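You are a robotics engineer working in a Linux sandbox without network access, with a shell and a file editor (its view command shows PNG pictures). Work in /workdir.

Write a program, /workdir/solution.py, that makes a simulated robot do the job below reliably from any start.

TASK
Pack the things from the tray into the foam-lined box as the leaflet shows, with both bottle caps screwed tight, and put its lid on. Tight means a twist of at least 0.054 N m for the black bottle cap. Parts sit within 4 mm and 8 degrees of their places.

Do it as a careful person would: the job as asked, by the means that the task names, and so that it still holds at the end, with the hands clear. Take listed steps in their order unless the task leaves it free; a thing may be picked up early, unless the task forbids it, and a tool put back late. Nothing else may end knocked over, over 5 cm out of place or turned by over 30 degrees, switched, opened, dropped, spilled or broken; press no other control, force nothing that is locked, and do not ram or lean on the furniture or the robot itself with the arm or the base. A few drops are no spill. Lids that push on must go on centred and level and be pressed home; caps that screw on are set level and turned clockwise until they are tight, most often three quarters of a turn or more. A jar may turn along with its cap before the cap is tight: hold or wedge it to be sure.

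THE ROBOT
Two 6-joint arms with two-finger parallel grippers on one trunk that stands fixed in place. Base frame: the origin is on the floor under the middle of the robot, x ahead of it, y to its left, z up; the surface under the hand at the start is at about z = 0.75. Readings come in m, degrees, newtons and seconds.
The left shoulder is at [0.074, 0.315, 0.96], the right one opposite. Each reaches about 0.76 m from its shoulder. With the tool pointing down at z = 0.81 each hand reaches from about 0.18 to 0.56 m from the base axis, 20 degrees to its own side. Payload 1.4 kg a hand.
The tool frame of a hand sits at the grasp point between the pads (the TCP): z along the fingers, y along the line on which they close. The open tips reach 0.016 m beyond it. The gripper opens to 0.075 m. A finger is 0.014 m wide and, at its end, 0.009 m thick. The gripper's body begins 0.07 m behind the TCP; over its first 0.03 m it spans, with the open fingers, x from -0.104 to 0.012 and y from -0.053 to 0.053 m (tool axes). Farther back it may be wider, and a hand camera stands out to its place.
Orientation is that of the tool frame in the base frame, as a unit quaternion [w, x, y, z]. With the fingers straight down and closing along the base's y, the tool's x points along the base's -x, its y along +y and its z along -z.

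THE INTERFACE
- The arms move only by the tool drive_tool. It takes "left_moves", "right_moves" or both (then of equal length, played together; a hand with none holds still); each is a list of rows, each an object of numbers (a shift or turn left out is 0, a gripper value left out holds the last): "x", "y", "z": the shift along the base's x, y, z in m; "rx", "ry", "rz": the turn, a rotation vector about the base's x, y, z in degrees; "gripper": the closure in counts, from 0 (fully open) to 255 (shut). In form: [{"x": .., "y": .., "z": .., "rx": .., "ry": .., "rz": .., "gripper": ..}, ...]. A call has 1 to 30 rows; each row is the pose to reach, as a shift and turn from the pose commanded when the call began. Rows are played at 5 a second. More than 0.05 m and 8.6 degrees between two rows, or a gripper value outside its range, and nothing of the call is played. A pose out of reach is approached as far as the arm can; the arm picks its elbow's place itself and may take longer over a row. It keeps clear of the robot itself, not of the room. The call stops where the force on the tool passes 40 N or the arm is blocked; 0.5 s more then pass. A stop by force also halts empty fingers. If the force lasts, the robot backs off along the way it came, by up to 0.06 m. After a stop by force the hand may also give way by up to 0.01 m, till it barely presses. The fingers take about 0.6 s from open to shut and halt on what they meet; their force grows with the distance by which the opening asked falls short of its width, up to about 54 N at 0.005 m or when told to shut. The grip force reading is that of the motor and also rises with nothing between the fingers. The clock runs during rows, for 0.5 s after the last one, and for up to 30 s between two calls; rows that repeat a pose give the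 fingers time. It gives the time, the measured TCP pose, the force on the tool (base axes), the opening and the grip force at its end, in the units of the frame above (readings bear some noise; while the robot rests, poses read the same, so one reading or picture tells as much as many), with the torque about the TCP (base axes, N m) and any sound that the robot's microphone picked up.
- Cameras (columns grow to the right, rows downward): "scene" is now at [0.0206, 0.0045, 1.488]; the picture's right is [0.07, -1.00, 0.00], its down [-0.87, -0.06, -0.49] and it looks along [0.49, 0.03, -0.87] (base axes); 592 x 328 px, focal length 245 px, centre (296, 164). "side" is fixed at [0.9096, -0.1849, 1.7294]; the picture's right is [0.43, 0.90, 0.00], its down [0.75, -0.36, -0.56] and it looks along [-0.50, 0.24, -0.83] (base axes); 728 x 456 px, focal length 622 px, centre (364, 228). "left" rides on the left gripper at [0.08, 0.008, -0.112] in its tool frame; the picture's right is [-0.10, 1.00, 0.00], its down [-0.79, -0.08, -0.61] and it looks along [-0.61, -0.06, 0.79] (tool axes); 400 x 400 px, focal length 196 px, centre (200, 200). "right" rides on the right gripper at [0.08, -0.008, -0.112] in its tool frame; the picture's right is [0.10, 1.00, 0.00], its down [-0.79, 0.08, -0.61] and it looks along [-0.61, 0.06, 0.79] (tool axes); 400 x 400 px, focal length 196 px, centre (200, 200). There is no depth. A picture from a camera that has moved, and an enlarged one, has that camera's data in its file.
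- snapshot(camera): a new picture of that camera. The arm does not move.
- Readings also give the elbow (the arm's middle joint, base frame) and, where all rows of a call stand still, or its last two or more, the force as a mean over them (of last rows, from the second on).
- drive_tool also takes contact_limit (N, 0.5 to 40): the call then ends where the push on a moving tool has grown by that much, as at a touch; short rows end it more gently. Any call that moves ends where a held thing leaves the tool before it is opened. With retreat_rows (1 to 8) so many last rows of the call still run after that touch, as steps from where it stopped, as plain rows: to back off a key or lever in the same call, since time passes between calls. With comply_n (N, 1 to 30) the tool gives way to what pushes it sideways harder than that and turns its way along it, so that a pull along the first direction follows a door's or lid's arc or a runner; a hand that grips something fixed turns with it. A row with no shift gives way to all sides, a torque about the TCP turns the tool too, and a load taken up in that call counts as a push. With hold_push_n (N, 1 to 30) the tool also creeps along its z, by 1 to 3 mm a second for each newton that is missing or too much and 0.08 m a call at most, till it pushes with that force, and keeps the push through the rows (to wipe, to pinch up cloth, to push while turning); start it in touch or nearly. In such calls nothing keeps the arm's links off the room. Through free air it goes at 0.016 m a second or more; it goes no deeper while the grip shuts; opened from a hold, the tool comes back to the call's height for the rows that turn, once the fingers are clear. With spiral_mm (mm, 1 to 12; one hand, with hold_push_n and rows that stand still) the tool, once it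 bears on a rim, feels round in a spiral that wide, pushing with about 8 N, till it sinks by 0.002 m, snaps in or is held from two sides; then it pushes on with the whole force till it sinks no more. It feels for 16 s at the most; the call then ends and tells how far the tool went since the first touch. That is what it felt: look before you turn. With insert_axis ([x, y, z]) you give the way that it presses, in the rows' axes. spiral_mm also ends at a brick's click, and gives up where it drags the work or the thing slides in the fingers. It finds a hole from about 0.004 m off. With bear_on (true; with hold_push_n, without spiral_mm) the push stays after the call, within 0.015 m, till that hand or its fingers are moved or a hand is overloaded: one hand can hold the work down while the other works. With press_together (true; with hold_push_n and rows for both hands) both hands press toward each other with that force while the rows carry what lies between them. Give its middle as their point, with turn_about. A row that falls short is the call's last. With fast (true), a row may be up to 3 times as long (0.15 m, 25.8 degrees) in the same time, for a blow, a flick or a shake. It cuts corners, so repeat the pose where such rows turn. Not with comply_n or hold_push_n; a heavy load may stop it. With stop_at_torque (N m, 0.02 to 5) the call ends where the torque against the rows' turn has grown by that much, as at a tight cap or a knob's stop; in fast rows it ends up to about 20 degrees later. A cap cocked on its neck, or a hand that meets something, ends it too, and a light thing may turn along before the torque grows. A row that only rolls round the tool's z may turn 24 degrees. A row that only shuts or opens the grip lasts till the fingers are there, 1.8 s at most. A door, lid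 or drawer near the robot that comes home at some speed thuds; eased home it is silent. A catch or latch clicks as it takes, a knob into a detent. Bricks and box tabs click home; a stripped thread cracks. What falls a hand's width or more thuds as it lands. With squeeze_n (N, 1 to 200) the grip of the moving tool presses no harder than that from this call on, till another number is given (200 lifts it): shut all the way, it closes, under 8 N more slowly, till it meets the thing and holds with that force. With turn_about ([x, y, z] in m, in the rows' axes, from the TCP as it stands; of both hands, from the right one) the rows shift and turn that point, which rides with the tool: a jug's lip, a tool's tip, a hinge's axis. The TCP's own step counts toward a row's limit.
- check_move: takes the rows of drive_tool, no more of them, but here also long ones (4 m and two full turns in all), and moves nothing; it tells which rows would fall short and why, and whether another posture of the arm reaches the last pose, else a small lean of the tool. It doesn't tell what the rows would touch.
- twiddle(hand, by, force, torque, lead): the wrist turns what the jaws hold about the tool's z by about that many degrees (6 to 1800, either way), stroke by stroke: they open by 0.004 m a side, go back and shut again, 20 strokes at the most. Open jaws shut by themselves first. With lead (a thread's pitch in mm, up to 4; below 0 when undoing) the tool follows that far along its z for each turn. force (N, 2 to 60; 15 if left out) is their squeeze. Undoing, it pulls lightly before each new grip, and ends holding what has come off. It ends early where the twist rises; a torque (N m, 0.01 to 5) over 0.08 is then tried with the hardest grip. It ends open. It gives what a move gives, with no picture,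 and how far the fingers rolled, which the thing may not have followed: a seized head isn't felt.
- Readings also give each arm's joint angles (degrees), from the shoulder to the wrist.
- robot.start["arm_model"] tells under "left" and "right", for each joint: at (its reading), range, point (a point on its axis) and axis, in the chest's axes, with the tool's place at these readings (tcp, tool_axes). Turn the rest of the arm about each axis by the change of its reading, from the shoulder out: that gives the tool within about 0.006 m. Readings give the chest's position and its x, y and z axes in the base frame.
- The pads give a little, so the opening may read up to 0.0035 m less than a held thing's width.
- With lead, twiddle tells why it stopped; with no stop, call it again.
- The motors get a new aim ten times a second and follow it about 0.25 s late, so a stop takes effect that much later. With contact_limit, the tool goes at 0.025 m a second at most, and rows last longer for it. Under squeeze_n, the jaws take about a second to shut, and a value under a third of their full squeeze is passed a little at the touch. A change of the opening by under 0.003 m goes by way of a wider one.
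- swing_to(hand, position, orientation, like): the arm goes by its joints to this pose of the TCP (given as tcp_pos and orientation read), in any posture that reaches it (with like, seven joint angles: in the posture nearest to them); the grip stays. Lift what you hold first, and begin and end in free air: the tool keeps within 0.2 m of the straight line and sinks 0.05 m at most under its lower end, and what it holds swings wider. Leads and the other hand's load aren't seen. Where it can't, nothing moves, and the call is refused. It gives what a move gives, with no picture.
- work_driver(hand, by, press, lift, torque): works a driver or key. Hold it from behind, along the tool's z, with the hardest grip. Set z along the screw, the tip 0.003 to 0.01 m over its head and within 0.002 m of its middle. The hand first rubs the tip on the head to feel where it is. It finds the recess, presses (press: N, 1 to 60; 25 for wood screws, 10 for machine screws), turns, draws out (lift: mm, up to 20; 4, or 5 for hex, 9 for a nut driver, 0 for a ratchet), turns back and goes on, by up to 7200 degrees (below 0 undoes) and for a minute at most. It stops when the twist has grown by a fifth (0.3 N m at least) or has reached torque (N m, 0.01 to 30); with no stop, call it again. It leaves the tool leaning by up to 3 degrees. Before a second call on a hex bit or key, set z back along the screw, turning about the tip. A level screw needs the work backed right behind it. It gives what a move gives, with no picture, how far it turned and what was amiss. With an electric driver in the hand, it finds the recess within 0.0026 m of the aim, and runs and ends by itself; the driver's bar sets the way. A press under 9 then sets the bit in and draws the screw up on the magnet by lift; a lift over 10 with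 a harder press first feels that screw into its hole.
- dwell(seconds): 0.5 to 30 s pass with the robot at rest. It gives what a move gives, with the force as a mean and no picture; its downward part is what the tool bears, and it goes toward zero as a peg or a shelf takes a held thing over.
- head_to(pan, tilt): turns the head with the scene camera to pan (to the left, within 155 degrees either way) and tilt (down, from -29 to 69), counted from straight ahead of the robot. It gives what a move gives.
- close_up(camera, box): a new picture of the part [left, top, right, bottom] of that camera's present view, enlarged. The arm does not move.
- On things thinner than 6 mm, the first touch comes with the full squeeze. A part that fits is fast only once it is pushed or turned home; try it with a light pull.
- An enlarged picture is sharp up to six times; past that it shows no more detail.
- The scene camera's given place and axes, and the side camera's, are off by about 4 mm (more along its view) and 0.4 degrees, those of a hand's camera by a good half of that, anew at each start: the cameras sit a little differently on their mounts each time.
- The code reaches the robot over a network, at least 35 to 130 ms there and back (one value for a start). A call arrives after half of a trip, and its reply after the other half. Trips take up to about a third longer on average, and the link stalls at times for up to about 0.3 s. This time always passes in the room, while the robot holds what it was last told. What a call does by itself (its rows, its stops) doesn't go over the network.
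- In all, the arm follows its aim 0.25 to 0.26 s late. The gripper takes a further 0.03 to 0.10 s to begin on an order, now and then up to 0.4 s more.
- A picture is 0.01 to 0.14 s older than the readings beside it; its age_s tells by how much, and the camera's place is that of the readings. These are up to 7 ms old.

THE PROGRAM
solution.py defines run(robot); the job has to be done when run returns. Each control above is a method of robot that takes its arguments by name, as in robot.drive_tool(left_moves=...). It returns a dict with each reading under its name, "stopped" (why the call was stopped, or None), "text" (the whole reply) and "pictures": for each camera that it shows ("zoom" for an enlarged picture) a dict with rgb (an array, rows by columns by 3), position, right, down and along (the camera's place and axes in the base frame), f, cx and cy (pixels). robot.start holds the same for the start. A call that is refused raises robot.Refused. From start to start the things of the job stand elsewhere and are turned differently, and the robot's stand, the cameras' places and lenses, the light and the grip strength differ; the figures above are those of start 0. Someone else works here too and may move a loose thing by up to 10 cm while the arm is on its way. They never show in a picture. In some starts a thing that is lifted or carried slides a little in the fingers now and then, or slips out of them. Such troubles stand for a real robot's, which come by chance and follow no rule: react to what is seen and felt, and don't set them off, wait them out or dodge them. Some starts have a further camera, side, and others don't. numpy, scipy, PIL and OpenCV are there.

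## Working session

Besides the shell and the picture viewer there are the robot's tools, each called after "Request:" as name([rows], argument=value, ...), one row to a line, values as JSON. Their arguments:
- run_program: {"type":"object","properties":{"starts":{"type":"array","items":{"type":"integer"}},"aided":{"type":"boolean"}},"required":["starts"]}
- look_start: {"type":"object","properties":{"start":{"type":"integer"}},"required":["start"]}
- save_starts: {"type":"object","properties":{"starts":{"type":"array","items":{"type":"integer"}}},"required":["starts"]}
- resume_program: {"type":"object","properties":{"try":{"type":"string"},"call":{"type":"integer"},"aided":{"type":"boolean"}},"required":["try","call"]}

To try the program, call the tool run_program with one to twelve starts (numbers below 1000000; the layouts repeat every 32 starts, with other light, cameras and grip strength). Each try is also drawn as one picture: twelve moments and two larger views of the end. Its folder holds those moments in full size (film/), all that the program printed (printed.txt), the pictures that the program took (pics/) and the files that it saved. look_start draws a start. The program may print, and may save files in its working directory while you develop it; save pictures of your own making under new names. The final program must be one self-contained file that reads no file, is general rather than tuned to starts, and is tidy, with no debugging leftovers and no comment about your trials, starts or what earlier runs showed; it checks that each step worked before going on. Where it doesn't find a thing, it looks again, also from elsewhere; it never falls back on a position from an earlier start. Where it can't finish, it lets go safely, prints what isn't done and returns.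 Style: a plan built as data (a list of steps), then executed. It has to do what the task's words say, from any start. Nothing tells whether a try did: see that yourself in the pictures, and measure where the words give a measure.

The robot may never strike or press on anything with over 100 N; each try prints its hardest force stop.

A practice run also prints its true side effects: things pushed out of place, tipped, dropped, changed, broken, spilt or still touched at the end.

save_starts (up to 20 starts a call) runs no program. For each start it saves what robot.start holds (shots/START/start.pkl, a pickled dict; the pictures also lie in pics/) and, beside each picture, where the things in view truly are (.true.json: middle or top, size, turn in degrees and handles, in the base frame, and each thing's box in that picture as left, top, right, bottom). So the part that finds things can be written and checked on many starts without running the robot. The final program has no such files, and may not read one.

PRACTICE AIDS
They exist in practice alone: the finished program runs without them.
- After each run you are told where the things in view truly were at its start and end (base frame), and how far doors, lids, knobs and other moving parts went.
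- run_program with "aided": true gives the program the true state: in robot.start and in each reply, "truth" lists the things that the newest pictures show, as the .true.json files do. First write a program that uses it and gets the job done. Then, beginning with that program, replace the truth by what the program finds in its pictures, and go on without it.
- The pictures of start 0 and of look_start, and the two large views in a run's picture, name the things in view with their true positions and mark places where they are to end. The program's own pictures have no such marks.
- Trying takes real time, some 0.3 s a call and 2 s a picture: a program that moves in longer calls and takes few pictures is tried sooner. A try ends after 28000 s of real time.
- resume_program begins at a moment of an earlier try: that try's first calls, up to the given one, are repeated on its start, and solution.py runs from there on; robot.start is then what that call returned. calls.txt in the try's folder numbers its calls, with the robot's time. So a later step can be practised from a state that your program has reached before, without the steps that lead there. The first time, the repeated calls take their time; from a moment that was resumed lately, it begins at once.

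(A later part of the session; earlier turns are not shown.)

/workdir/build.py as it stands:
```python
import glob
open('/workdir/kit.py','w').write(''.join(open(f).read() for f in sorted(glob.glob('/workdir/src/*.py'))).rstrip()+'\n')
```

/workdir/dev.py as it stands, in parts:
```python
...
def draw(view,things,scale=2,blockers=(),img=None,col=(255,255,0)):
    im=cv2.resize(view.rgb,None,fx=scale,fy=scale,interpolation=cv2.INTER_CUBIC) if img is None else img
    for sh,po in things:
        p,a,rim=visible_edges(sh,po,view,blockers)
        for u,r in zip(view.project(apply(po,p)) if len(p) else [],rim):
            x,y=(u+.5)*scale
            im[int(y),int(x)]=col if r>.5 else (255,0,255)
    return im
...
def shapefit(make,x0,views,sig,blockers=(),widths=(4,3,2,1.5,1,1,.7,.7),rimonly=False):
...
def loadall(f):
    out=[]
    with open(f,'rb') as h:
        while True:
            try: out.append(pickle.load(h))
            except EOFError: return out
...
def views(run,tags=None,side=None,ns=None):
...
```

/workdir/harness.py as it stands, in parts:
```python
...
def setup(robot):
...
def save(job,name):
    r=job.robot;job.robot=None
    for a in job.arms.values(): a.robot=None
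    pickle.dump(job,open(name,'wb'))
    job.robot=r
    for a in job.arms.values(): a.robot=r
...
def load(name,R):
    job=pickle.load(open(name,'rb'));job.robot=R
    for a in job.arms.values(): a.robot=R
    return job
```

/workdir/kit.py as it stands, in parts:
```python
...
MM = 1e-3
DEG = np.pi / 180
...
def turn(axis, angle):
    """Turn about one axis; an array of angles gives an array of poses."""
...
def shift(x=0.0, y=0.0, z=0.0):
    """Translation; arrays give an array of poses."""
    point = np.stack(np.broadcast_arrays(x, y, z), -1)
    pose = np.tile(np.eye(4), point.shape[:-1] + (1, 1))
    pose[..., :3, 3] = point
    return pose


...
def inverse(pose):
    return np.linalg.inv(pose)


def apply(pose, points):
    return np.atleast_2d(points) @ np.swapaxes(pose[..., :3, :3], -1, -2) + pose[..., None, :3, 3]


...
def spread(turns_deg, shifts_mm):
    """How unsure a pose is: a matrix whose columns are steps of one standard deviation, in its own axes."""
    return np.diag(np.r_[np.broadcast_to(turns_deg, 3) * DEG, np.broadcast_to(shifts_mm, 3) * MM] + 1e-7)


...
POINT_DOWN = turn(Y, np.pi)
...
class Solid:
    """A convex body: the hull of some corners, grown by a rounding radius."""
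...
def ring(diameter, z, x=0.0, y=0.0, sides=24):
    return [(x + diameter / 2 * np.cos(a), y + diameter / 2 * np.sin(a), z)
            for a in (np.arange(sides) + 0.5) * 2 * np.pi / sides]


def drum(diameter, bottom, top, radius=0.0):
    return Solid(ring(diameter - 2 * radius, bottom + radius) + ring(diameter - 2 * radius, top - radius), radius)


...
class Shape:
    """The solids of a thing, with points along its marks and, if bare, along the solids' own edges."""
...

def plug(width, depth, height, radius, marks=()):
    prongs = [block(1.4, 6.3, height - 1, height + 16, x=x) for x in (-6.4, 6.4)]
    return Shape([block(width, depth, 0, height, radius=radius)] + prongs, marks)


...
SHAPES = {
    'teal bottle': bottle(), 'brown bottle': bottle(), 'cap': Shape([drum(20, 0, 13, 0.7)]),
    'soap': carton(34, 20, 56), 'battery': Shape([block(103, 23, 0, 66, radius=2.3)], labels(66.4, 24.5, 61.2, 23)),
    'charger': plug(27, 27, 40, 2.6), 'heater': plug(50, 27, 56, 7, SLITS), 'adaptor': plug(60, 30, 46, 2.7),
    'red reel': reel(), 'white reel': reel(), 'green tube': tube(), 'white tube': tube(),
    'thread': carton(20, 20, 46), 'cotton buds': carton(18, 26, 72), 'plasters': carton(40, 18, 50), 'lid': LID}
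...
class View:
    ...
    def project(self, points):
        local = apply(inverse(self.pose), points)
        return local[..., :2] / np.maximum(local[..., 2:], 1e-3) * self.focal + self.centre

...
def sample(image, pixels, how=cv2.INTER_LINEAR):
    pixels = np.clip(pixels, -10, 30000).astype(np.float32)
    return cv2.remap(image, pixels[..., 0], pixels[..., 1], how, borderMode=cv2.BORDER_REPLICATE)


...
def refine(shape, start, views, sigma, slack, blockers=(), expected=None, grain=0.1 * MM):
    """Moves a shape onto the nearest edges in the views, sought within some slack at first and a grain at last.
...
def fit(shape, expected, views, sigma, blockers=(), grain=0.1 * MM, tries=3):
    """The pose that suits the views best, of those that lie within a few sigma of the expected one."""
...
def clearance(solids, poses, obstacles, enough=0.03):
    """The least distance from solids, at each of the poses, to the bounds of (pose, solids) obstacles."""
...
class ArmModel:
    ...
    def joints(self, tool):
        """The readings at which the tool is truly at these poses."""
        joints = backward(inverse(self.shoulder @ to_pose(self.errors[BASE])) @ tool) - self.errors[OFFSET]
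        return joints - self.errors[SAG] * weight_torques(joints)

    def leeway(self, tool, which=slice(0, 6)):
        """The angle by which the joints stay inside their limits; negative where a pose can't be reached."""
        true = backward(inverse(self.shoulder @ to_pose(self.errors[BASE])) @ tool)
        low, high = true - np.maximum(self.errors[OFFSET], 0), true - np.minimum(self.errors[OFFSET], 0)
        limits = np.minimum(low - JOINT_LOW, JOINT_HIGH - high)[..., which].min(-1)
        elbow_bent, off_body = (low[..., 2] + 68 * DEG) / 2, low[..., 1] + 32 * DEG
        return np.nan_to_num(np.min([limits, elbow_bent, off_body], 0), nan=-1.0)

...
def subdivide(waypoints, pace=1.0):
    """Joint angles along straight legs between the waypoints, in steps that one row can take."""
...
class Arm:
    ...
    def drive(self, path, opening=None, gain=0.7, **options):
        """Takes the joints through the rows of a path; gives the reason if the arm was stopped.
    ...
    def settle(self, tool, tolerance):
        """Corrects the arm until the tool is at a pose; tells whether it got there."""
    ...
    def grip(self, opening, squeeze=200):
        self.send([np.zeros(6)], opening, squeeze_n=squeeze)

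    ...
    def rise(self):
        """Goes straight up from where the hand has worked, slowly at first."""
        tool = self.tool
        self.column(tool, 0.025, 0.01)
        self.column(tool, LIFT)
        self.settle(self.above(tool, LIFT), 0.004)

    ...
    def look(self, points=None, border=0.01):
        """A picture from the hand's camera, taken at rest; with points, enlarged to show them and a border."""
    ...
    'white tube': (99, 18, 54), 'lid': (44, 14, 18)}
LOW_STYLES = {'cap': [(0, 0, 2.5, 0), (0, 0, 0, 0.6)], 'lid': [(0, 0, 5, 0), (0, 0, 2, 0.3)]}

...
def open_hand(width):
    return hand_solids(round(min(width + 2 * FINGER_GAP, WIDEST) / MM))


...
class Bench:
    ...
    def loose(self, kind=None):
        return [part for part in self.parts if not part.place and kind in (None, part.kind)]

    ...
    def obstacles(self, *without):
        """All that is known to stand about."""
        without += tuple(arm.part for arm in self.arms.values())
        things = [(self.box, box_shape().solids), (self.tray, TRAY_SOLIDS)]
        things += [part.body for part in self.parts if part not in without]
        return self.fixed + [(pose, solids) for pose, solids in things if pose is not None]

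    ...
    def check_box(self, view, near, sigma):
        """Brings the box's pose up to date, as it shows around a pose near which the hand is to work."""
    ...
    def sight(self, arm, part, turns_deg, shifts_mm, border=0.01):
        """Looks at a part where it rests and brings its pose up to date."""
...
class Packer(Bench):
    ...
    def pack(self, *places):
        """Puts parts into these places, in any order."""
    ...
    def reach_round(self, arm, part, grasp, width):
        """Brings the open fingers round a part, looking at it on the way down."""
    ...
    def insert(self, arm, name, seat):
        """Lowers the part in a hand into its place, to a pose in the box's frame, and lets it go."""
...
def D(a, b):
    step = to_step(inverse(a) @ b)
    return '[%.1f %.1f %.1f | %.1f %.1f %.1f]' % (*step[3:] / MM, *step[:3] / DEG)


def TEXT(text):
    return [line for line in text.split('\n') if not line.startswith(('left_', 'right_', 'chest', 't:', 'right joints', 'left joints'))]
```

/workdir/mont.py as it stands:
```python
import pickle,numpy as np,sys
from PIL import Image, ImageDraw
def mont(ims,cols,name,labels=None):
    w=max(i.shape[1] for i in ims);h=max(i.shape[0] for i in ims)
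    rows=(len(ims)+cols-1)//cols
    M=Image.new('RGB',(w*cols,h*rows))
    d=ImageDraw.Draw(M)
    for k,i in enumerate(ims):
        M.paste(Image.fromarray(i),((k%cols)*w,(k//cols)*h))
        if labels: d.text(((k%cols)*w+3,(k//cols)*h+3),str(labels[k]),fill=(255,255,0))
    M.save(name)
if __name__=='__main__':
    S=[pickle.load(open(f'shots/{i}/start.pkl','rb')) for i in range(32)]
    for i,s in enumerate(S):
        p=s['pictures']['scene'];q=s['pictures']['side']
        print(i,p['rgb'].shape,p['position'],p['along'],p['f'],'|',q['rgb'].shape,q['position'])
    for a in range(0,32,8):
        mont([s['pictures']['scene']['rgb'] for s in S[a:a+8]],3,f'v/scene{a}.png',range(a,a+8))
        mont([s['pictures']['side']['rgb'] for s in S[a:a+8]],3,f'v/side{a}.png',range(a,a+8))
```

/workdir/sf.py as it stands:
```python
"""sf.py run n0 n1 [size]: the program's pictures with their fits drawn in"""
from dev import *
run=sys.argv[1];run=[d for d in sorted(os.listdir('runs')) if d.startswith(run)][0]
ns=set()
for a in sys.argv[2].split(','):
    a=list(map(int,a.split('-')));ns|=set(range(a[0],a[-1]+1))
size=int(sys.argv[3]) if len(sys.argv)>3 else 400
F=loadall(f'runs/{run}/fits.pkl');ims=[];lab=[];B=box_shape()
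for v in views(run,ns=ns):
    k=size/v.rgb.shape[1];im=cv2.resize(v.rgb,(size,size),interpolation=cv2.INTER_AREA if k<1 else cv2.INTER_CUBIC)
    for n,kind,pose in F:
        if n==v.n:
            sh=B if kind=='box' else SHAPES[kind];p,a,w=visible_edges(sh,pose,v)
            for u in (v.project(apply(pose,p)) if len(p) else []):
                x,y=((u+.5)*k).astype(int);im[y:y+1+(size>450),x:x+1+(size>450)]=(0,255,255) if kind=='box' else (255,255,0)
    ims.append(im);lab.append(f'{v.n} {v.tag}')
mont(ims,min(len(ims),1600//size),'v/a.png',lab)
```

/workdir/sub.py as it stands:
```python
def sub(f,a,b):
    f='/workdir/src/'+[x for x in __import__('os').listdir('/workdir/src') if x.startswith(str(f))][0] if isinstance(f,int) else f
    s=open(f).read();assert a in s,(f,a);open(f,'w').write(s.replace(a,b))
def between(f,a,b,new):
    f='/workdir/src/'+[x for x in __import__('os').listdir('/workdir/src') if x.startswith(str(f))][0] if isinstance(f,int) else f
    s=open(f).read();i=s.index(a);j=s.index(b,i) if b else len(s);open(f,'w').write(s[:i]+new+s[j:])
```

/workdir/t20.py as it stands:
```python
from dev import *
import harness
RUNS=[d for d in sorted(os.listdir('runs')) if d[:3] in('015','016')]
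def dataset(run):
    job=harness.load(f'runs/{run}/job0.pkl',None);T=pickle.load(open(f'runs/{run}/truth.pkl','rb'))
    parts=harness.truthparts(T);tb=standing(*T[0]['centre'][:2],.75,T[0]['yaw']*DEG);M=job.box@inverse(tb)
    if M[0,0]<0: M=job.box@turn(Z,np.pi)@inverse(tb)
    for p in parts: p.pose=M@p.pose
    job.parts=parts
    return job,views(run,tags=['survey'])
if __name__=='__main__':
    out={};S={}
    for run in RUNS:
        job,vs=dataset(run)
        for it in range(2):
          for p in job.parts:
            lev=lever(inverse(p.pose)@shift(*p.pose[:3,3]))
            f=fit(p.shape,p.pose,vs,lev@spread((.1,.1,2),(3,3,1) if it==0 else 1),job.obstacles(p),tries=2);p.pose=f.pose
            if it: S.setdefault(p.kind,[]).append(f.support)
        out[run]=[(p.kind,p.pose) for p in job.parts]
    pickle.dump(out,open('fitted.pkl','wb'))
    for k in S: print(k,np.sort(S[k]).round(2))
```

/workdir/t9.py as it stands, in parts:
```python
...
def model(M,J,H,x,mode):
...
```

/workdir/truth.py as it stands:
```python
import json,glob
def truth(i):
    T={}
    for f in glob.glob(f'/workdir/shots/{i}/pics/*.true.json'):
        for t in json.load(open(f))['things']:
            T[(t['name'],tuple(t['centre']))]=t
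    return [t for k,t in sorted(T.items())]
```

View /workdir/v/a.png

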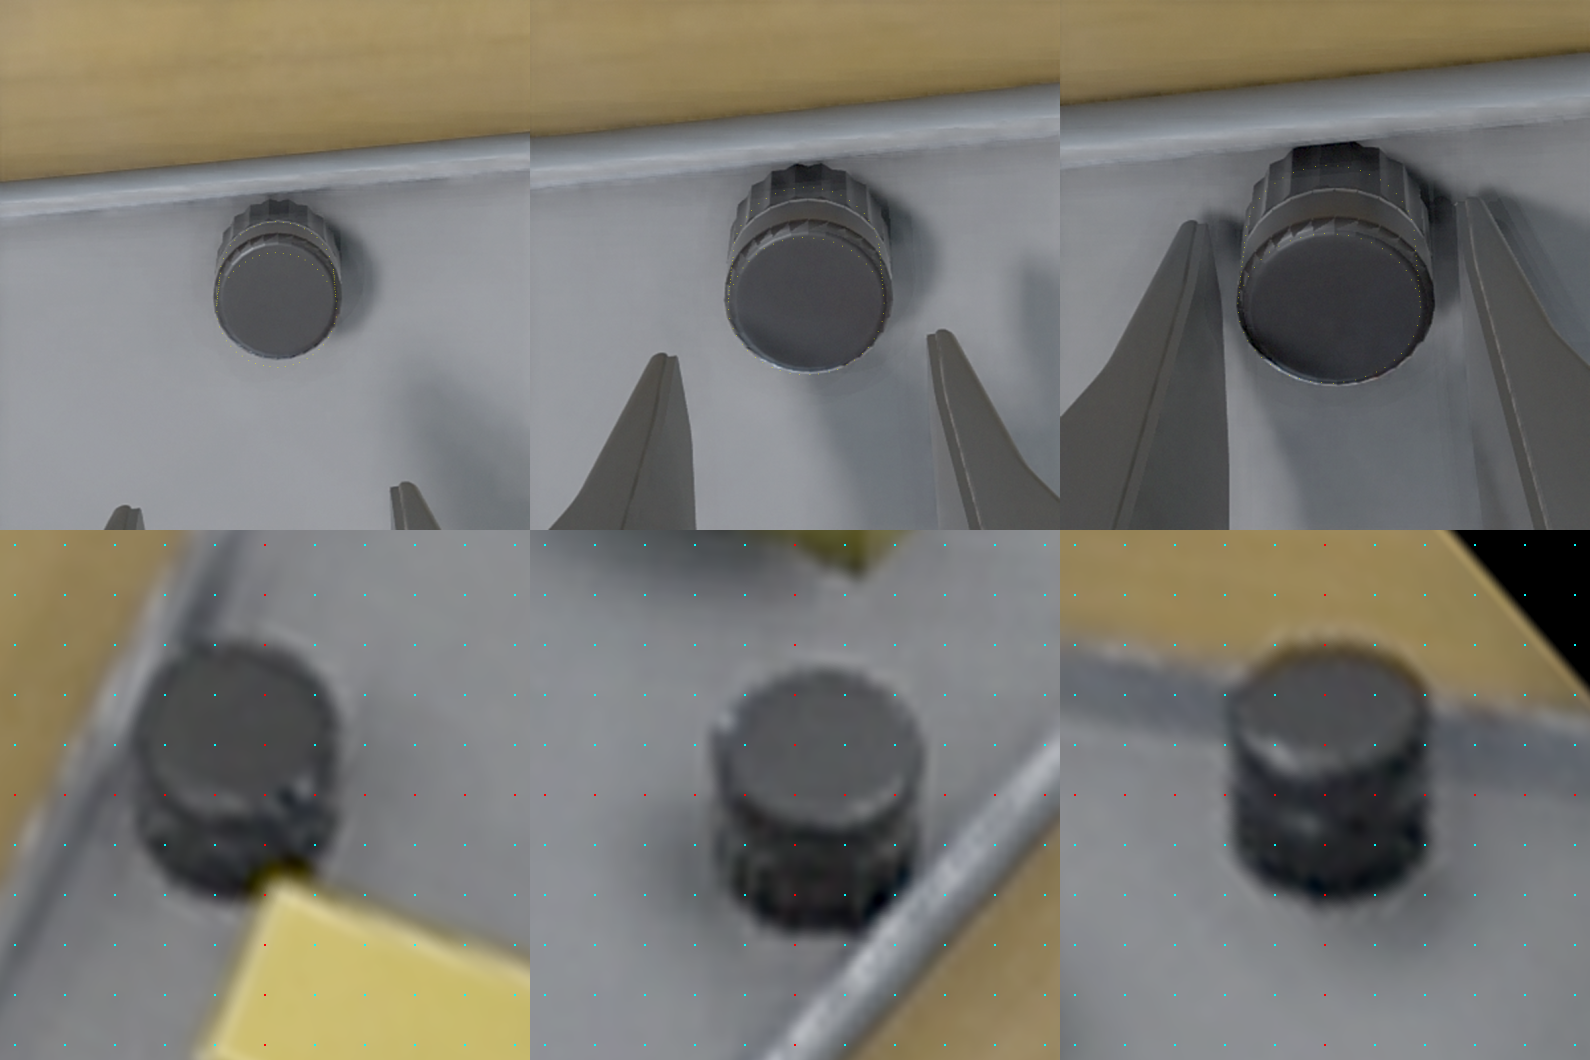

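```bash
cd /workdir; cat > t35.py <<'EOF'
from t22 import *
out=[]
for run in RUNS:
    job,vs=dataset(run);got=pickle.load(open(f'runs/{run}/got.pkl','rb'));B=[(p,SHAPES[k].solids) for k,p in got if k!='cap']+[(job.box,BOX.solids)]
    for k,pose in got:
        if k!='cap': continue
        def make(x): return Shape([drum(x[3],0,x[4],.8)],spacing=2),pose@shift(*x[:3]*MM)
        near=[v for v in vs if np.linalg.norm(v.pose[:3,3]-pose[:3,3])<.38]
        x,s,w=shapefit(make,[0,0,0,20,17.5],near,[3,3,1,1,3],B,rimonly=True,widths=(3,2,1.5,1,1,.7));out.append(x);print(run,x.round(1),round(w,2),end=' | ')
print();print(np.median(out,0))
run='019_start64';F=loadall(f'runs/{run}/fits.pkl');vs=views(run,ns={23,26,28});pose=[p for n,k,p in F if n==28][0]
def make(x): return Shape([drum(x[3],0,x[4],.8)],spacing=1),shift(pose[0,3]+x[0]*MM,pose[1,3]+x[1]*MM,.754+x[2]*MM)
x=shapefit(make,[-3,1,0,20.3,18],vs,[2,2,1.5,1,.3],rimonly=True,widths=(3,2,1.5,1,1,.7,.7));print(x)
sh,po=make(x[0]);ims=[]
for v in vs[1:]:
    d=v.pose[:3,3]-po[:3,3];a0=np.arctan2(d[1],d[0]);a,z=np.meshgrid(a0+np.linspace(-1.2,1.2,500),np.linspace(21,-3,480)*MM)
    P=apply(po,np.dstack([.0101*np.cos(a),.0101*np.sin(a),z]));im=sample((255*(v.rgb/255.)**.5).astype(np.uint8),v.project(P),cv2.INTER_CUBIC);im[::20,:14]=255;im[60::100,:40]=255;im[420,:80]=255;ims.append(im)
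mont(ims,2,'v/a.png')
EOF
python t35.py
```

```text
015_start17 [ 0.2  0.   1.  20.2 19. ] 0.57 | 015_start17 [-0.6 -0.3  0.2 19.6 18.9] 0.6 | 015_start2 [-0.4  0.   0.1 19.4 16.8] 0.54 | 015_start2 [-0.   0.   1.  19.8 17. ] 0.54 | 015_start4 [-0.3  0.1  0.3 19.7 17.9] 0.65 | 015_start4 [-0.2  0.2  1.1 20.2 18.3] 0.63 | 015_start5 [-0.1  0.2  0.8 20.5 17.9] 0.65 | 015_start5 [ 0.   0.1  0.3 20.2 17.7] 0.65 | 016_start32 [-1.8 -0.9 -0.1 20.  18.4] 0.45 | 016_start32 [-0.1  0.   0.7 20.2 17.5] 0.64 | 016_start35 [-1.4 -0.1  0.4 18.9 18.4] 0.54 | 016_start35 [-0.1  0.7  0.7 20.1 17.8] 0.22 | 016_start38 [-0.4 -0.3  0.4 20.4 17.6] 0.37 | 016_start38 [-0.1  0.3  0.6 20.4 19.1] 0.77 | 016_start39 [-0.4  0.2  0.2 19.4 17.1] 0.5 | 016_start39 [-1.2 -0.6 -0.7 19.4 18.1] 0.33 | 016_start41 [ 0.2 -0.3  0.3 19.6 17.4] 0.67 | 016_start41 [ 0.3 -0.1  0.1 19.6 18.2] 0.57 | 016_start43 [ 0.1 -0.1  0.1 19.6 18.9] 0.62 | 016_start43 [-0.3 -0.7  0.  19.9 18.2] 0.61 | 016_start48 [ 0.1 -0.1 -0.5 19.4 18.9] 0.6 | 016_start48 [-0.3 -0.1  0.6 20.  18.7] 0.66 | 016_start52 [-0.2  0.3  0.4 20.1 18. ] 0.76 | 016_start52 [-2.3  0.7  0.7 20.4 17.8] 0.71 | 016_start61 [ 0.1 -0.3  1.  19.7 19.5] 0.72 | 016_start61 [ 0.3 -0.2  2.6 19.4 20.6] 0.55 | 016_start62 [-0.4  0.7 -0.5 21.2 14.1] 0.54 | 016_start62 [ 0.1  0.2  0.9 19.9 18.1] 0.5 | 
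[-0.154  0.022  0.386 19.9   18.118]
(array([-4.571,  1.002,  2.67 , 20.557, 17.992]), array([0.181, 0.034, 0.409, 0.076, 0.192]), np.float64(0.5604969863378532))
```

View /workdir/v/a.png

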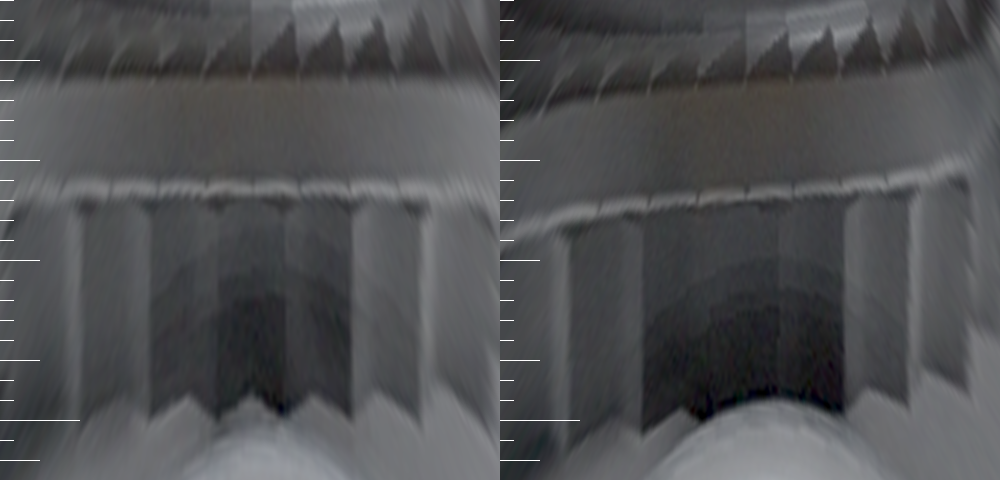

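```bash
cd /workdir; cat > e1.py <<'EOF'
from sub import *
sub(30,"'cap': Shape([drum(20, 0, 13, 0.7)]),","'cap': cap(),")
sub(30,"def plug(","""def cap():
    return Shape([drum(19.8, 0, 12), Solid(ring(20.4, 11.2) + ring(20.4, 17.1) + ring(17.8, 18.5))])


def plug(""")
sub(60,"[(0, 0, 2.5, 0), (0, 0, 0, 0.6)]","[(0, 0, 1.5, 0), (0, 0, -1.5, 0.5)]")
EOF
python e1.py; python build.py; cat > solution.py <<'EOF'
import sys
sys.path.insert(0,'/workdir')
from harness import *
def run(robot):
    R,LOG=setup(robot)
    try:
        job=load('/workdir/runs/017_start64/job1.pkl',R);R.tag='cap'
        try: job.pack('teal cap')
        finally: save(job,'job2.pkl');LOG('saved',2)
    except Exception:
        LOG(traceback.format_exc()[-200:])
EOF
```

```text
(no output)
```

Request:
resume_program(try="017_start64", call=129)

```text
start 64: the program ran to its end; ended at 273 s after 34 calls; force stops 0; side effects: none; picture: runs/020_start64/film.png
truly, at the start (base frame, m): foam-lined travel box middle [0.38, 0.036, 0.795], turned -90.0 degrees; brown bath oil bottle middle [0.295, 0.238, 0.785], turned 89.0 degrees; teal mouthwash bottle middle [0.342, 0.413, 0.785], turned 140.0 degrees; blue travel battery middle [0.573, 0.435, 0.787], turned -90.0 degrees; blue travel battery middle [0.573, 0.295, 0.787], turned -90.0 degrees; pink soap carton middle [0.524, 0.235, 0.782], turned -162.0 degrees; black travel adaptor middle [0.499, 0.549, 0.781], turned 159.0 degrees; white mat heater middle [0.652, 0.357, 0.786], turned -157.0 degrees; orange cube charger middle [0.445, 0.33, 0.782], turned -90.0 degrees; white cable reel middle [0.505, 0.36, 0.784], turned -24.0 degrees; red cable reel middle [0.401, 0.465, 0.784], turned -5.0 degrees;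 white shower gel tube middle [0.354, 0.253, 0.792], turned -157.0 degrees; green hand cream tube middle [0.531, 0.311, 0.792], turned -69.0 degrees; yellow plaster carton middle [0.33, 0.315, 0.779], turned -179.0 degrees; purple cotton bud carton middle [0.489, 0.447, 0.79], turned -107.0 degrees; beige thread carton middle [0.392, 0.378, 0.777], turned -1.0 degrees
truly, at the end (base frame, m): foam-lined travel box middle [0.38, 0.036, 0.795], turned -90.0 degrees; brown bath oil bottle middle [0.325, 0.055, 0.791], turned -91.0 degrees; teal mouthwash bottle middle [0.325, 0.018, 0.791], turned 90.0 degrees; blue travel battery middle [0.573, 0.435, 0.787], turned -90.0 degrees; blue travel battery middle [0.573, 0.295, 0.787], turned -90.0 degrees; pink soap carton middle [0.524, 0.235, 0.782], turned -162.0 degrees; black travel adaptor middle [0.499, 0.549, 0.781], turned 159.0 degrees; white mat heater middle [0.652, 0.357, 0.786], turned -157.0 degrees; orange cube charger middle [0.445, 0.33, 0.782], turned -90.0 degrees; white cable reel middle [0.505, 0.36, 0.784], turned -24.0 degrees; red cable reel middle [0.401, 0.465, 0.784], turned -5.0 degrees; white shower gel tube middle [0.354, 0.253, 0.792], turned -157.0 degrees; green hand cream tube middle [0.531, 0.311, 0.792], turned -69.0 degrees; yellow plaster carton middle [0.33, 0.315, 0.779], turned -179.0 degrees; purple cotton bud carton middle [0.489, 0.447, 0.79], turned -107.0 degrees; beige thread carton middle [0.392, 0.378, 0.777], turned -1.0 degrees
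```

```bash
cd /workdir; cat runs/020*/log.txt | cut -c1-170 | sed -n '/cap teal/,$p'
```

```text
[0 0s 6c] cap teal cap left final cost 3.6 slant 0 tilt 0 [ 0.    0.   26.75] [-1.  0.  0.]
[2 240s 6c]  sight 0.64 83 [-0.7 1.2 0.1 | 0.0 -0.0 0.0]
[3 240s 6c]  around box 0.0 0
[5 242s 7c]  sight 0.57 72 [0.9 0.3 0.1 | -0.0 0.0 -0.1]
[6 243s 7c]  down [0.5 1.2 0.1 | -0.1 0.1 -0.1] [-0.5 -0.1  0.7]
[8 244s 7c]  sight 0.47 73 [0.0 0.1 0.2 | -0.0 -0.0 -0.0]
[9 245s 7c]  grip 0.0199 0.020225475172025734 [-0.2 -0.5 0.3 | 0.2 -0.1 -0.0] [ 0.6 -0.1  0.6]
[12 248s 7c]  hold 0.44 0.66 60 [-0.2 -0.4 -0.1 | -0.4 -0.1 -0.0] [-0.3 -2.5 4.5 | 0.9 0.2 0.0]
[12 248s 7c]  opening 0.0199
[14 254s 7c]  hold 0.79 0.8 63 [-0.0 0.0 -0.1 | 0.1 0.0 -0.0] [0.0 0.4 -0.6 | 1.1 -0.0 -0.0]
[14 254s 7c]  box 0.92 601 [-0.5 0.4 0.2 | 0.1 0.0 -0.1]
[16 256s 7c]  hold 0.78 0.78 59 [-0.0 -0.1 0.1 | -0.0 -0.1 -0.0] [-0.1 -0.3 0.4 | -0.1 0.0 -0.0]
[16 256s 7c]  box 0.91 112 [-0.1 -0.6 -0.1 | 0.0 0.0 0.1]
[16 256s 7c]  at [1.0 0.2 13.2 | -0.3 -0.3 -0.3]
[22 262s 7c]  in [-0.4 -0.7 3.0 | -0.1 0.2 0.0] [ 0.2 -2.5  7.4]
[24 263s 7c]  hold 0.75 0.76 57 [-0.0 -0.2 0.1 | -0.1 -0.1 -0.0] [-0.0 -0.4 0.5 | -0.2 -0.2 -0.0]
[24 263s 8c]  box 0.92 90 [-0.2 -0.4 -0.5 | 0.0 -0.1 0.1]
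[24 263s 8c]  at [0.2 -1.0 3.9 | -0.4 0.2 -0.2]
[30 268s 8c]  in [-0.1 -0.1 -3.5 | 0.0 0.1 -0.1] [-0.2 -0.5  3.4]
[34 272s 8c]  box 0.93 103 [0.2 -0.4 0.3 | 0.0 -0.1 -0.0]
[34 272s 8c]  seated 0.75 0.81 [0.1 -0.2 1.9 | -0.5 0.3 -0.0] [0.1 -0.7 4.0 | -0.1 0.3 0.0]
[34 272s 8c] saved 2
```

```bash
cd /workdir; python sf.py 020 2,8,12,14,24,34 520
```

```text
(no output)
```

View /workdir/v/a.png

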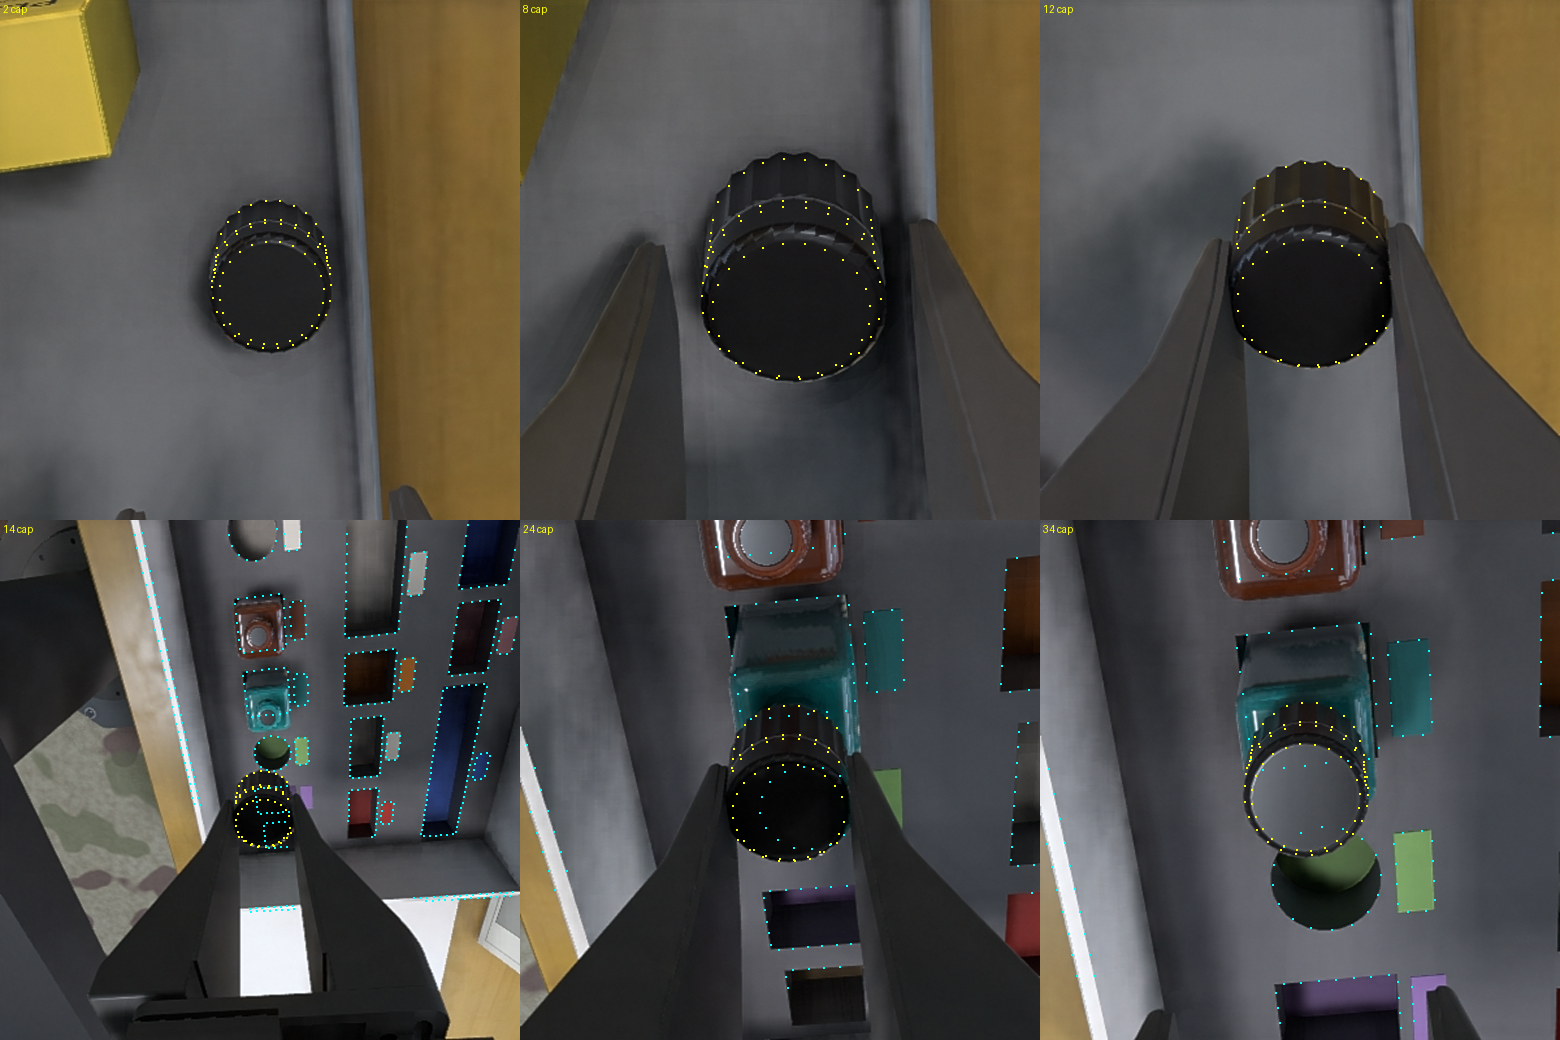

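```bash
cd /workdir; cat > t35.py <<'EOF'
from dev import *
F=loadall(f'runs/020_start64/fits.pkl');pose=[p for n,k,p in F if n==8][0]
vs=views('019_start64',ns={23,26,28})+views('020_start64',ns={2,5,8})
def make(x): return Shape([drum(x[3],0,12),Solid(ring(x[4],x[5])+ring(x[4],x[6])+ring(x[7],x[8]))],spacing=1),shift(pose[0,3]+x[0]*MM,pose[1,3]+x[1]*MM,.754+x[2]*MM)
for z0 in (0,1.5,-1):
  x=shapefit(make,[0,0,z0,20.4,21,11.2,17.1,18,18.5],vs,[2,2,1.5,1,.5,1,1,1,1],widths=(3,2,1.5,1,1,.7,.7,.7));print(x[0],x[2])
ims=[]
for v in vs:
    v.rgb=(255*(v.rgb/255.)**.55).astype(np.uint8);ims.append(cv2.resize(draw(v,[make(x[0])],2),(530,530),interpolation=cv2.INTER_AREA))
print([refine(*make(x[0]),[v],spread(.3,.5),1*MM).support for v in vs])
mont(ims,3,'v/a.png')
EOF
python t35.py
```

```text
[-0.378 -0.556  0.372 20.137 20.737 12.241 18.132 18.    18.5  ] 0.5365670664271114
[-0.372 -0.599  0.43  20.145 20.518 12.005 18.266 18.    18.5  ] 0.5265489502921151
[-0.358 -0.554  0.303 20.105 20.722 12.249 18.184 18.    18.5  ] 0.5361135205522947
[np.float64(0.8156349491027939), np.float64(0.8144702503230864), np.float64(0.832654671207008), np.float64(0.8345703429770251), np.float64(0.7979518469678265), np.float64(0.7618591061847978)]
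```

```bash
cd /workdir; cat > e1.py <<'EOF'
from sub import *
sub(30,"""def cap():
    return Shape([drum(19.8, 0, 12), Solid(ring(20.4, 11.2) + ring(20.4, 17.1) + ring(17.8, 18.5))])


""","")
sub(30,"'cap': cap(),","'cap': Shape([drum(20.2, 0, 13), drum(20.8, 12.2, 18.2)]),")
EOF
python e1.py; python build.py; cat > t35.py <<'EOF'
from dev import *
import harness
run='020_start64';F=loadall(f'runs/{run}/fits.pkl');job=harness.load(f'runs/{run}/job2.pkl',None);sh=SHAPES['cap'];mouth=job.box@shift(.018,-.055,.073)
for v in views(run,ns={8,12,14,16,24,34}):
    pose=[p for n,k,p in F if n==v.n and k=='cap'][0]
    f=fit(sh,pose,[v],spread((1,1,1),(3,3,4)));print(v.n,round(f.support,2),'tool',(inverse(v.d['tool'])@f.pose)[:3,3]*1e3,'mouth',(inverse(mouth)@f.pose)[:3,3]*1e3)
EOF
python t35.py
```

```text
8 0.71 tool [ 1.042  0.634 26.027] mouth [-337.777  -32.745  -66.528]
12 0.7 tool [ 1.206  0.299 25.285] mouth [-337.647  -31.517   23.271]
14 0.84 tool [ 2.539  0.655 22.474] mouth [ 2.798 -0.353 83.82 ]
16 0.84 tool [ 1.57   0.326 24.799] mouth [ 1.943 -1.034 10.682]
24 0.85 tool [ 1.537  0.258 24.924] mouth [ 0.488 -0.057  0.757]
34 0.78 tool [  0.282   0.319 111.265] mouth [ 0.228 -0.024 -6.967]
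```

```bash
cd /workdir; cat > solution.py <<'EOF'
import sys
sys.path.insert(0,'/workdir')
from harness import *
def run(robot):
    R,LOG=setup(robot)
    try:
        job=load('/workdir/runs/020_start64/job2.pkl',R);R.tag='screw'
        cap=min(job.loose('cap')+[p for p in job.parts if p.place=='teal cap'],key=lambda p:abs(p.pose[2,3]-.816));cap.place='teal cap';arm=job.arms['left']
        cap.pose=shift(*cap.pose[:2,3],.816)
        grasp=lambda a:turn(Z,a*DEG)@shift(z=.0275)@POINT_DOWN
        A=np.arange(-180,180,10);T=cap.pose@grasp(A);ok=(arm.model.leeway(T)>5*DEG)&(clearance(open_hand(.021),T,job.obstacles(cap))>.002);LOG(A[ok])
        hi,lo=A[ok].max(),A[ok].min()
        job.reach_round(arm,cap,grasp(hi),.021);job.sight(arm,cap,.3,(.5,.5,.5));tot=0
        for stroke in range(4):
            arm.settle(cap.pose@grasp(hi),.001)
            arm.grip(0,12);LOG('grip',arm.opening,arm.force,arm.torque,R.last['left_finger_force'])
            for a in range(hi-20,lo-1,-20):
                s=arm.drive(subdivide([arm.joints,*arm.model.joints(shift(z=-.002)@cap.pose@grasp(np.array([a+15,a+10,a+5,a,a,a])))]),gain=0,stop_at_torque=.15)
                tot+=20;LOG(tot,D(cap.pose@grasp(a),arm.tool),arm.force,arm.torque,arm.opening,s or '',TEXT(arm.text)[:3])
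                if s: break
            arm.grip(.029);job.sight(arm,cap,.3,(.5,.5,2));LOG('z',(inverse(job.box)@cap.pose)[:3,3]*1e3);job.check_box(arm.look(cap.corners,.05),cap.pose,spread(.5,2))
            if s: break
            arm.drive(subdivide([arm.joints,*arm.model.joints(cap.pose@grasp(np.arange(lo,hi+1,5)))]))
        arm.rise()
    except Exception:
        LOG(traceback.format_exc()[-500:])
EOF
tail -1 runs/020*/calls.txt
```

```text
163 272.6 s close_up
```

Request:
resume_program(try="020_start64", call=163)

```text
start 64: the program ran to its end; ended at 413 s after 85 calls; force stops 0; side effects: none; picture: runs/021_start64/film.png
truly, at the start (base frame, m): foam-lined travel box middle [0.38, 0.036, 0.795], turned -90.0 degrees; brown bath oil bottle middle [0.295, 0.238, 0.785], turned 89.0 degrees; teal mouthwash bottle middle [0.342, 0.413, 0.785], turned 140.0 degrees; blue travel battery middle [0.573, 0.435, 0.787], turned -90.0 degrees; blue travel battery middle [0.573, 0.295, 0.787], turned -90.0 degrees; pink soap carton middle [0.524, 0.235, 0.782], turned -162.0 degrees; black travel adaptor middle [0.499, 0.549, 0.781], turned 159.0 degrees; white mat heater middle [0.652, 0.357, 0.786], turned -157.0 degrees; orange cube charger middle [0.445, 0.33, 0.782], turned -90.0 degrees; white cable reel middle [0.505, 0.36, 0.784], turned -24.0 degrees; red cable reel middle [0.401, 0.465, 0.784], turned -5.0 degrees; white shower gel tube middle [0.354, 0.253, 0.792], turned -157.0 degrees; green hand cream tube middle [0.531, 0.311, 0.792], turned -69.0 degrees; yellow plaster carton middle [0.33, 0.315, 0.779], turned -179.0 degrees; purple cotton bud carton middle [0.489, 0.447, 0.79], turned -107.0 degrees; beige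 thread carton middle [0.392, 0.378, 0.777], turned -1.0 degrees
truly, at the end (base frame, m): foam-lined travel box middle [0.38, 0.035, 0.795], turned -91.0 degrees; brown bath oil bottle middle [0.326, 0.055, 0.791], turned -92.0 degrees; teal mouthwash bottle middle [0.325, 0.018, 0.791], turned 84.0 degrees; blue travel battery middle [0.573, 0.435, 0.787], turned -90.0 degrees; blue travel battery middle [0.573, 0.295, 0.787], turned -90.0 degrees; pink soap carton middle [0.524, 0.235, 0.782], turned -162.0 degrees; black travel adaptor middle [0.499, 0.549, 0.781], turned 159.0 degrees; white mat heater middle [0.652, 0.357, 0.786], turned -157.0 degrees; orange cube charger middle [0.445, 0.33, 0.782], turned -90.0 degrees; white cable reel middle [0.505, 0.36, 0.784], turned -24.0 degrees; red cable reel middle [0.401, 0.465, 0.784], turned -5.0 degrees; white shower gel tube middle [0.354, 0.253, 0.792], turned -157.0 degrees; green hand cream tube middle [0.531, 0.311, 0.792], turned -69.0 degrees; yellow plaster carton middle [0.33, 0.315, 0.779], turned -179.0 degrees; purple cotton bud carton middle [0.489, 0.447, 0.79], turned -107.0 degrees; beige thread carton middle [0.392, 0.378, 0.777], turned -1.0 degrees
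```

```bash
cd /workdir; cat runs/021*/log.txt | cut -c1-250
```

```text
[0 0s 1c] [-120 -110 -100  -90  -80  -70  -60  -50  -40  -30  -20  -10    0   10   20   30   40   50   60   70]
[2 278s 1c]  sight 0.76 69 [-0.9 -1.3 0.0 | 0.0 0.0 0.1]
[3 278s 1c]  around box 0.9 727
[6 280s 1c]  sight 0.75 71 [0.1 -0.3 -0.1 | 0.0 -0.0 0.0]
[7 282s 1c]  down [0.5 1.3 -0.1 | -0.1 -0.1 0.2] [0.1 0.  1.2]
[11 284s 1c]  sight 0.71 71 [0.1 -0.6 -0.2 | 0.2 0.0 -0.0]
[14 288s 1c] grip 0.0199 [ 0.2 -0.4  0.6] [0.   0.   0.03] 13.7
[15 289s 1c] 20 [-1.4 -0.1 0.4 | 0.1 -0.0 -0.1] [-0.4 -0.2 -0.3] [-0.01 -0.02  0.03] 0.0199  []
[16 291s 1c] 40 [-0.4 0.6 0.4 | 0.3 -0.2 -0.3] [-0.7  1.3 -0.5] [ 0.02 -0.01  0.01] 0.0199  []
[17 293s 1c] 60 [-0.3 0.0 0.4 | -0.1 -0.2 -0.0] [-0.8  1.   1. ] [ 0.   -0.01  0.05] 0.0199  []
[18 295s 1c] 80 [-0.1 0.2 0.5 | -0.2 -0.2 -0.4] [-1.1  0.6 -0.9] [0.02 0.02 0.  ] 0.0199  []
[19 297s 1c] 100 [0.3 0.4 0.6 | -0.1 -0.0 -0.2] [-1.   1.5  0. ] [-0.03  0.01  0.01] 0.0199  []
[20 298s 1c] 120 [-0.1 0.4 0.9 | 0.1 0.1 -0.1] [ 0.1 -0.4  0.5] [-0.02 -0.03  0.01] 0.0199  []
[21 300s 1c] 140 [0.5 0.3 1.1 | 0.2 -0.0 0.1] [0.5 0.1 1.1] [-0.01 -0.04  0.04] 0.0199  []
[22 302s 1c] 160 [0.4 0.1 1.2 | 0.1 0.1 -0.5] [ 0.2 -1.   1.2] [-0.01 -0.01  0.03] 0.0199  []
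[23 304s 1c] 180 [0.6 -0.1 1.3 | 0.0 0.1 -0.2] [-0.4  0.5  0.6] [0.   0.02 0.02] 0.0199  []
[25 305s 1c]  sight 0.71 60 [0.1 0.3 -3.3 | -0.0 0.1 -0.0]
[25 305s 1c] z [ 19.814 -55.632  62.9  ]
[26 305s 2c]  box 0.94 149 [-0.2 -1.3 0.2 | -0.0 -0.0 -0.0]
[34 320s 2c] grip 0.0201 [-0.4  0.  -0.1] [-0.01  0.01  0.05] 14.1
[35 322s 2c] 200 [-0.1 -0.1 -0.9 | -0.2 0.3 -0.1] [-1.   0.4  0.9] [ 0.04 -0.02  0.02] 0.0201  []
[36 324s 2c] 220 [0.3 0.3 -0.9 | -0.1 0.5 0.0] [-0.5  0.7  2.3] [-0.01 -0.02  0.03] 0.0201  []
[37 325s 2c] 240 [0.9 0.9 -0.8 | -0.3 0.5 -0.1] [-1.4  2.   1.1] [-0.02  0.03  0.01] 0.0201  []
[38 327s 2c] 260 [1.6 0.8 -0.8 | -0.3 0.5 0.0] [-0.4  1.4  1.3] [-0.02 -0.02  0.03] 0.0201  []
[39 329s 2c] 280 [1.9 0.6 -0.7 | -0.4 0.9 -0.2] [-1.2  1.   0.6] [ 0.   -0.01  0.01] 0.0201  []
[40 331s 2c] 300 [2.1 0.2 -0.6 | -0.4 0.9 -0.0] [0.4 0.1 1.7] [ 0.02  0.03 -0.01] 0.0201  []
[41 332s 2c] 320 [2.5 -0.1 -0.2 | -0.3 0.8 -0.3] [0.5 0.5 0.4] [ 0.03  0.01 -0.04] 0.0201  []
[42 334s 2c] 340 [2.3 -0.2 -0.0 | -0.1 0.8 0.0] [1.6 0.7 0.8] [ 0.01  0.01 -0.02] 0.0201  []
[43 336s 2c] 360 [2.7 -0.8 0.2 | -0.2 0.8 -0.4] [ 1.5 -0.2  1.9] [0.   0.05 0.02] 0.0201  []
[45 337s 2c]  sight 0.65 58 [-0.3 0.7 -2.6 | -0.1 -0.0 0.0]
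[45 337s 2c] z [ 19.087 -55.946  60.286]
[46 337s 2c]  box 0.94 145 [-0.6 -0.0 -0.1 | -0.0 0.1 -0.0]
[51 350s 2c] grip 0.0202 [ 1.  -0.5  0. ] [-0.02  0.05  0.  ] 12.7
[52 351s 2c] 380 [-0.9 0.6 1.9 | -0.2 0.0 -0.4] [-1.1  1.2  0.1] [0.02 0.03 0.04] 0.0201  []
[53 353s 2c] 400 [-0.3 0.7 1.9 | -0.3 0.1 -0.5] [-0.1  0.3  0.9] [0.02 0.03 0.02] 0.0201  []
[54 355s 2c] 420 [0.2 1.5 1.9 | 0.0 -0.0 -0.4] [-0.4  0.7  1. ] [-0.02 -0.01  0.04] 0.0201  []
[55 357s 2c] 440 [1.0 1.7 2.1 | -0.2 -0.2 -0.3] [ 0.6  0.3 -0.2] [ 0.04 -0.01 -0.02] 0.0201  []
[56 358s 2c] 460 [1.3 1.6 2.6 | -0.4 0.0 -0.3] [-0.3  1.3 -0.4] [ 0.01 -0.02  0.  ] 0.0201  []
[57 360s 2c] 480 [1.5 1.8 2.7 | -0.4 0.1 -0.5] [-1.   0.4  0.5] [0.02 0.   0.03] 0.0201  []
[58 362s 2c] 500 [1.5 1.5 3.0 | -0.5 0.1 -0.4] [ 0.9 -0.7  0.4] [0.02 0.   0.  ] 0.0201  []
[59 364s 2c] 520 [1.8 1.1 3.1 | -0.6 0.1 -0.5] [ 0.6 -0.8  0.6] [0.02 0.   0.01] 0.0201  []
[60 366s 2c] 540 [2.3 0.9 3.3 | -0.2 0.3 -1.0] [ 0.7 -0.3  0.1] [ 0.01 -0.06  0.1 ] 0.0201  []
[62 367s 2c]  sight 0.62 60 [0.5 -0.2 -0.2 | 0.0 0.1 -0.0]
[62 367s 2c] z [ 19.298 -55.409  60.11 ]
[63 367s 2c]  box 0.94 144 [0.4 -0.2 0.5 | -0.0 -0.1 0.0]
[69 381s 2c] grip 0.0196 [ 0.3  0.  -0.6] [ 0.02 -0.01  0.  ] 13.4
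[70 384s 2c] 560 [-0.5 0.3 0.2 | -0.3 0.2 -1.1] [-1.3  0.6  0.4] [-0.01  0.01  0.15] 0.0201  []
[71 386s 2c] 580 [0.2 0.7 0.6 | -0.2 0.0 -0.6] [0.1 0.5 0.4] [-0.01  0.    0.07] 0.0201  []
[72 388s 2c] 600 [-0.2 0.9 0.6 | -0.2 -0.1 -1.2] [-0.3  0.6 -0.2] [-0.02  0.    0.11] 0.0201  []
[73 390s 2c] 620 [1.5 0.9 0.5 | -0.2 0.5 -0.8] [1.2 0.6 0.3] [ 0.07 -0.02  0.08] 0.0203  []
[74 392s 2c] 640 [1.8 1.0 0.7 | -0.2 0.3 -1.0] [-0.5  1.6  0.4] [-0.01  0.03  0.12] 0.0198  []
[75 394s 2c] 660 [1.4 0.7 0.9 | -0.1 0.2 -1.1] [-1.4  1.3  0.8] [0.   0.   0.15] 0.0197  []
[76 396s 2c] 680 [0.3 0.7 1.2 | -0.2 -0.1 -0.9] [ 0.3 -0.3  0.8] [ 0.01 -0.02  0.14] 0.0201  []
[77 398s 2c] 700 [0.2 0.2 1.2 | -0.1 -0.2 -1.0] [-0.6 -0.1  0. ] [ 0.02 -0.02  0.16] 0.0199  []
[78 400s 2c] 720 [0.3 -0.5 1.4 | -0.4 -0.1 -0.9] [ 0.3 -1.6  0.9] [0.01 0.02 0.09] 0.0205  []
[80 401s 3c]  sight 0.67 58 [-0.4 0.5 0.5 | -0.1 -0.0 0.0]
[80 401s 3c] z [ 18.842 -55.843  60.576]
[81 401s 3c]  box 0.94 149 [-0.4 0.1 -0.2 | 0.0 0.1 -1.0]
```

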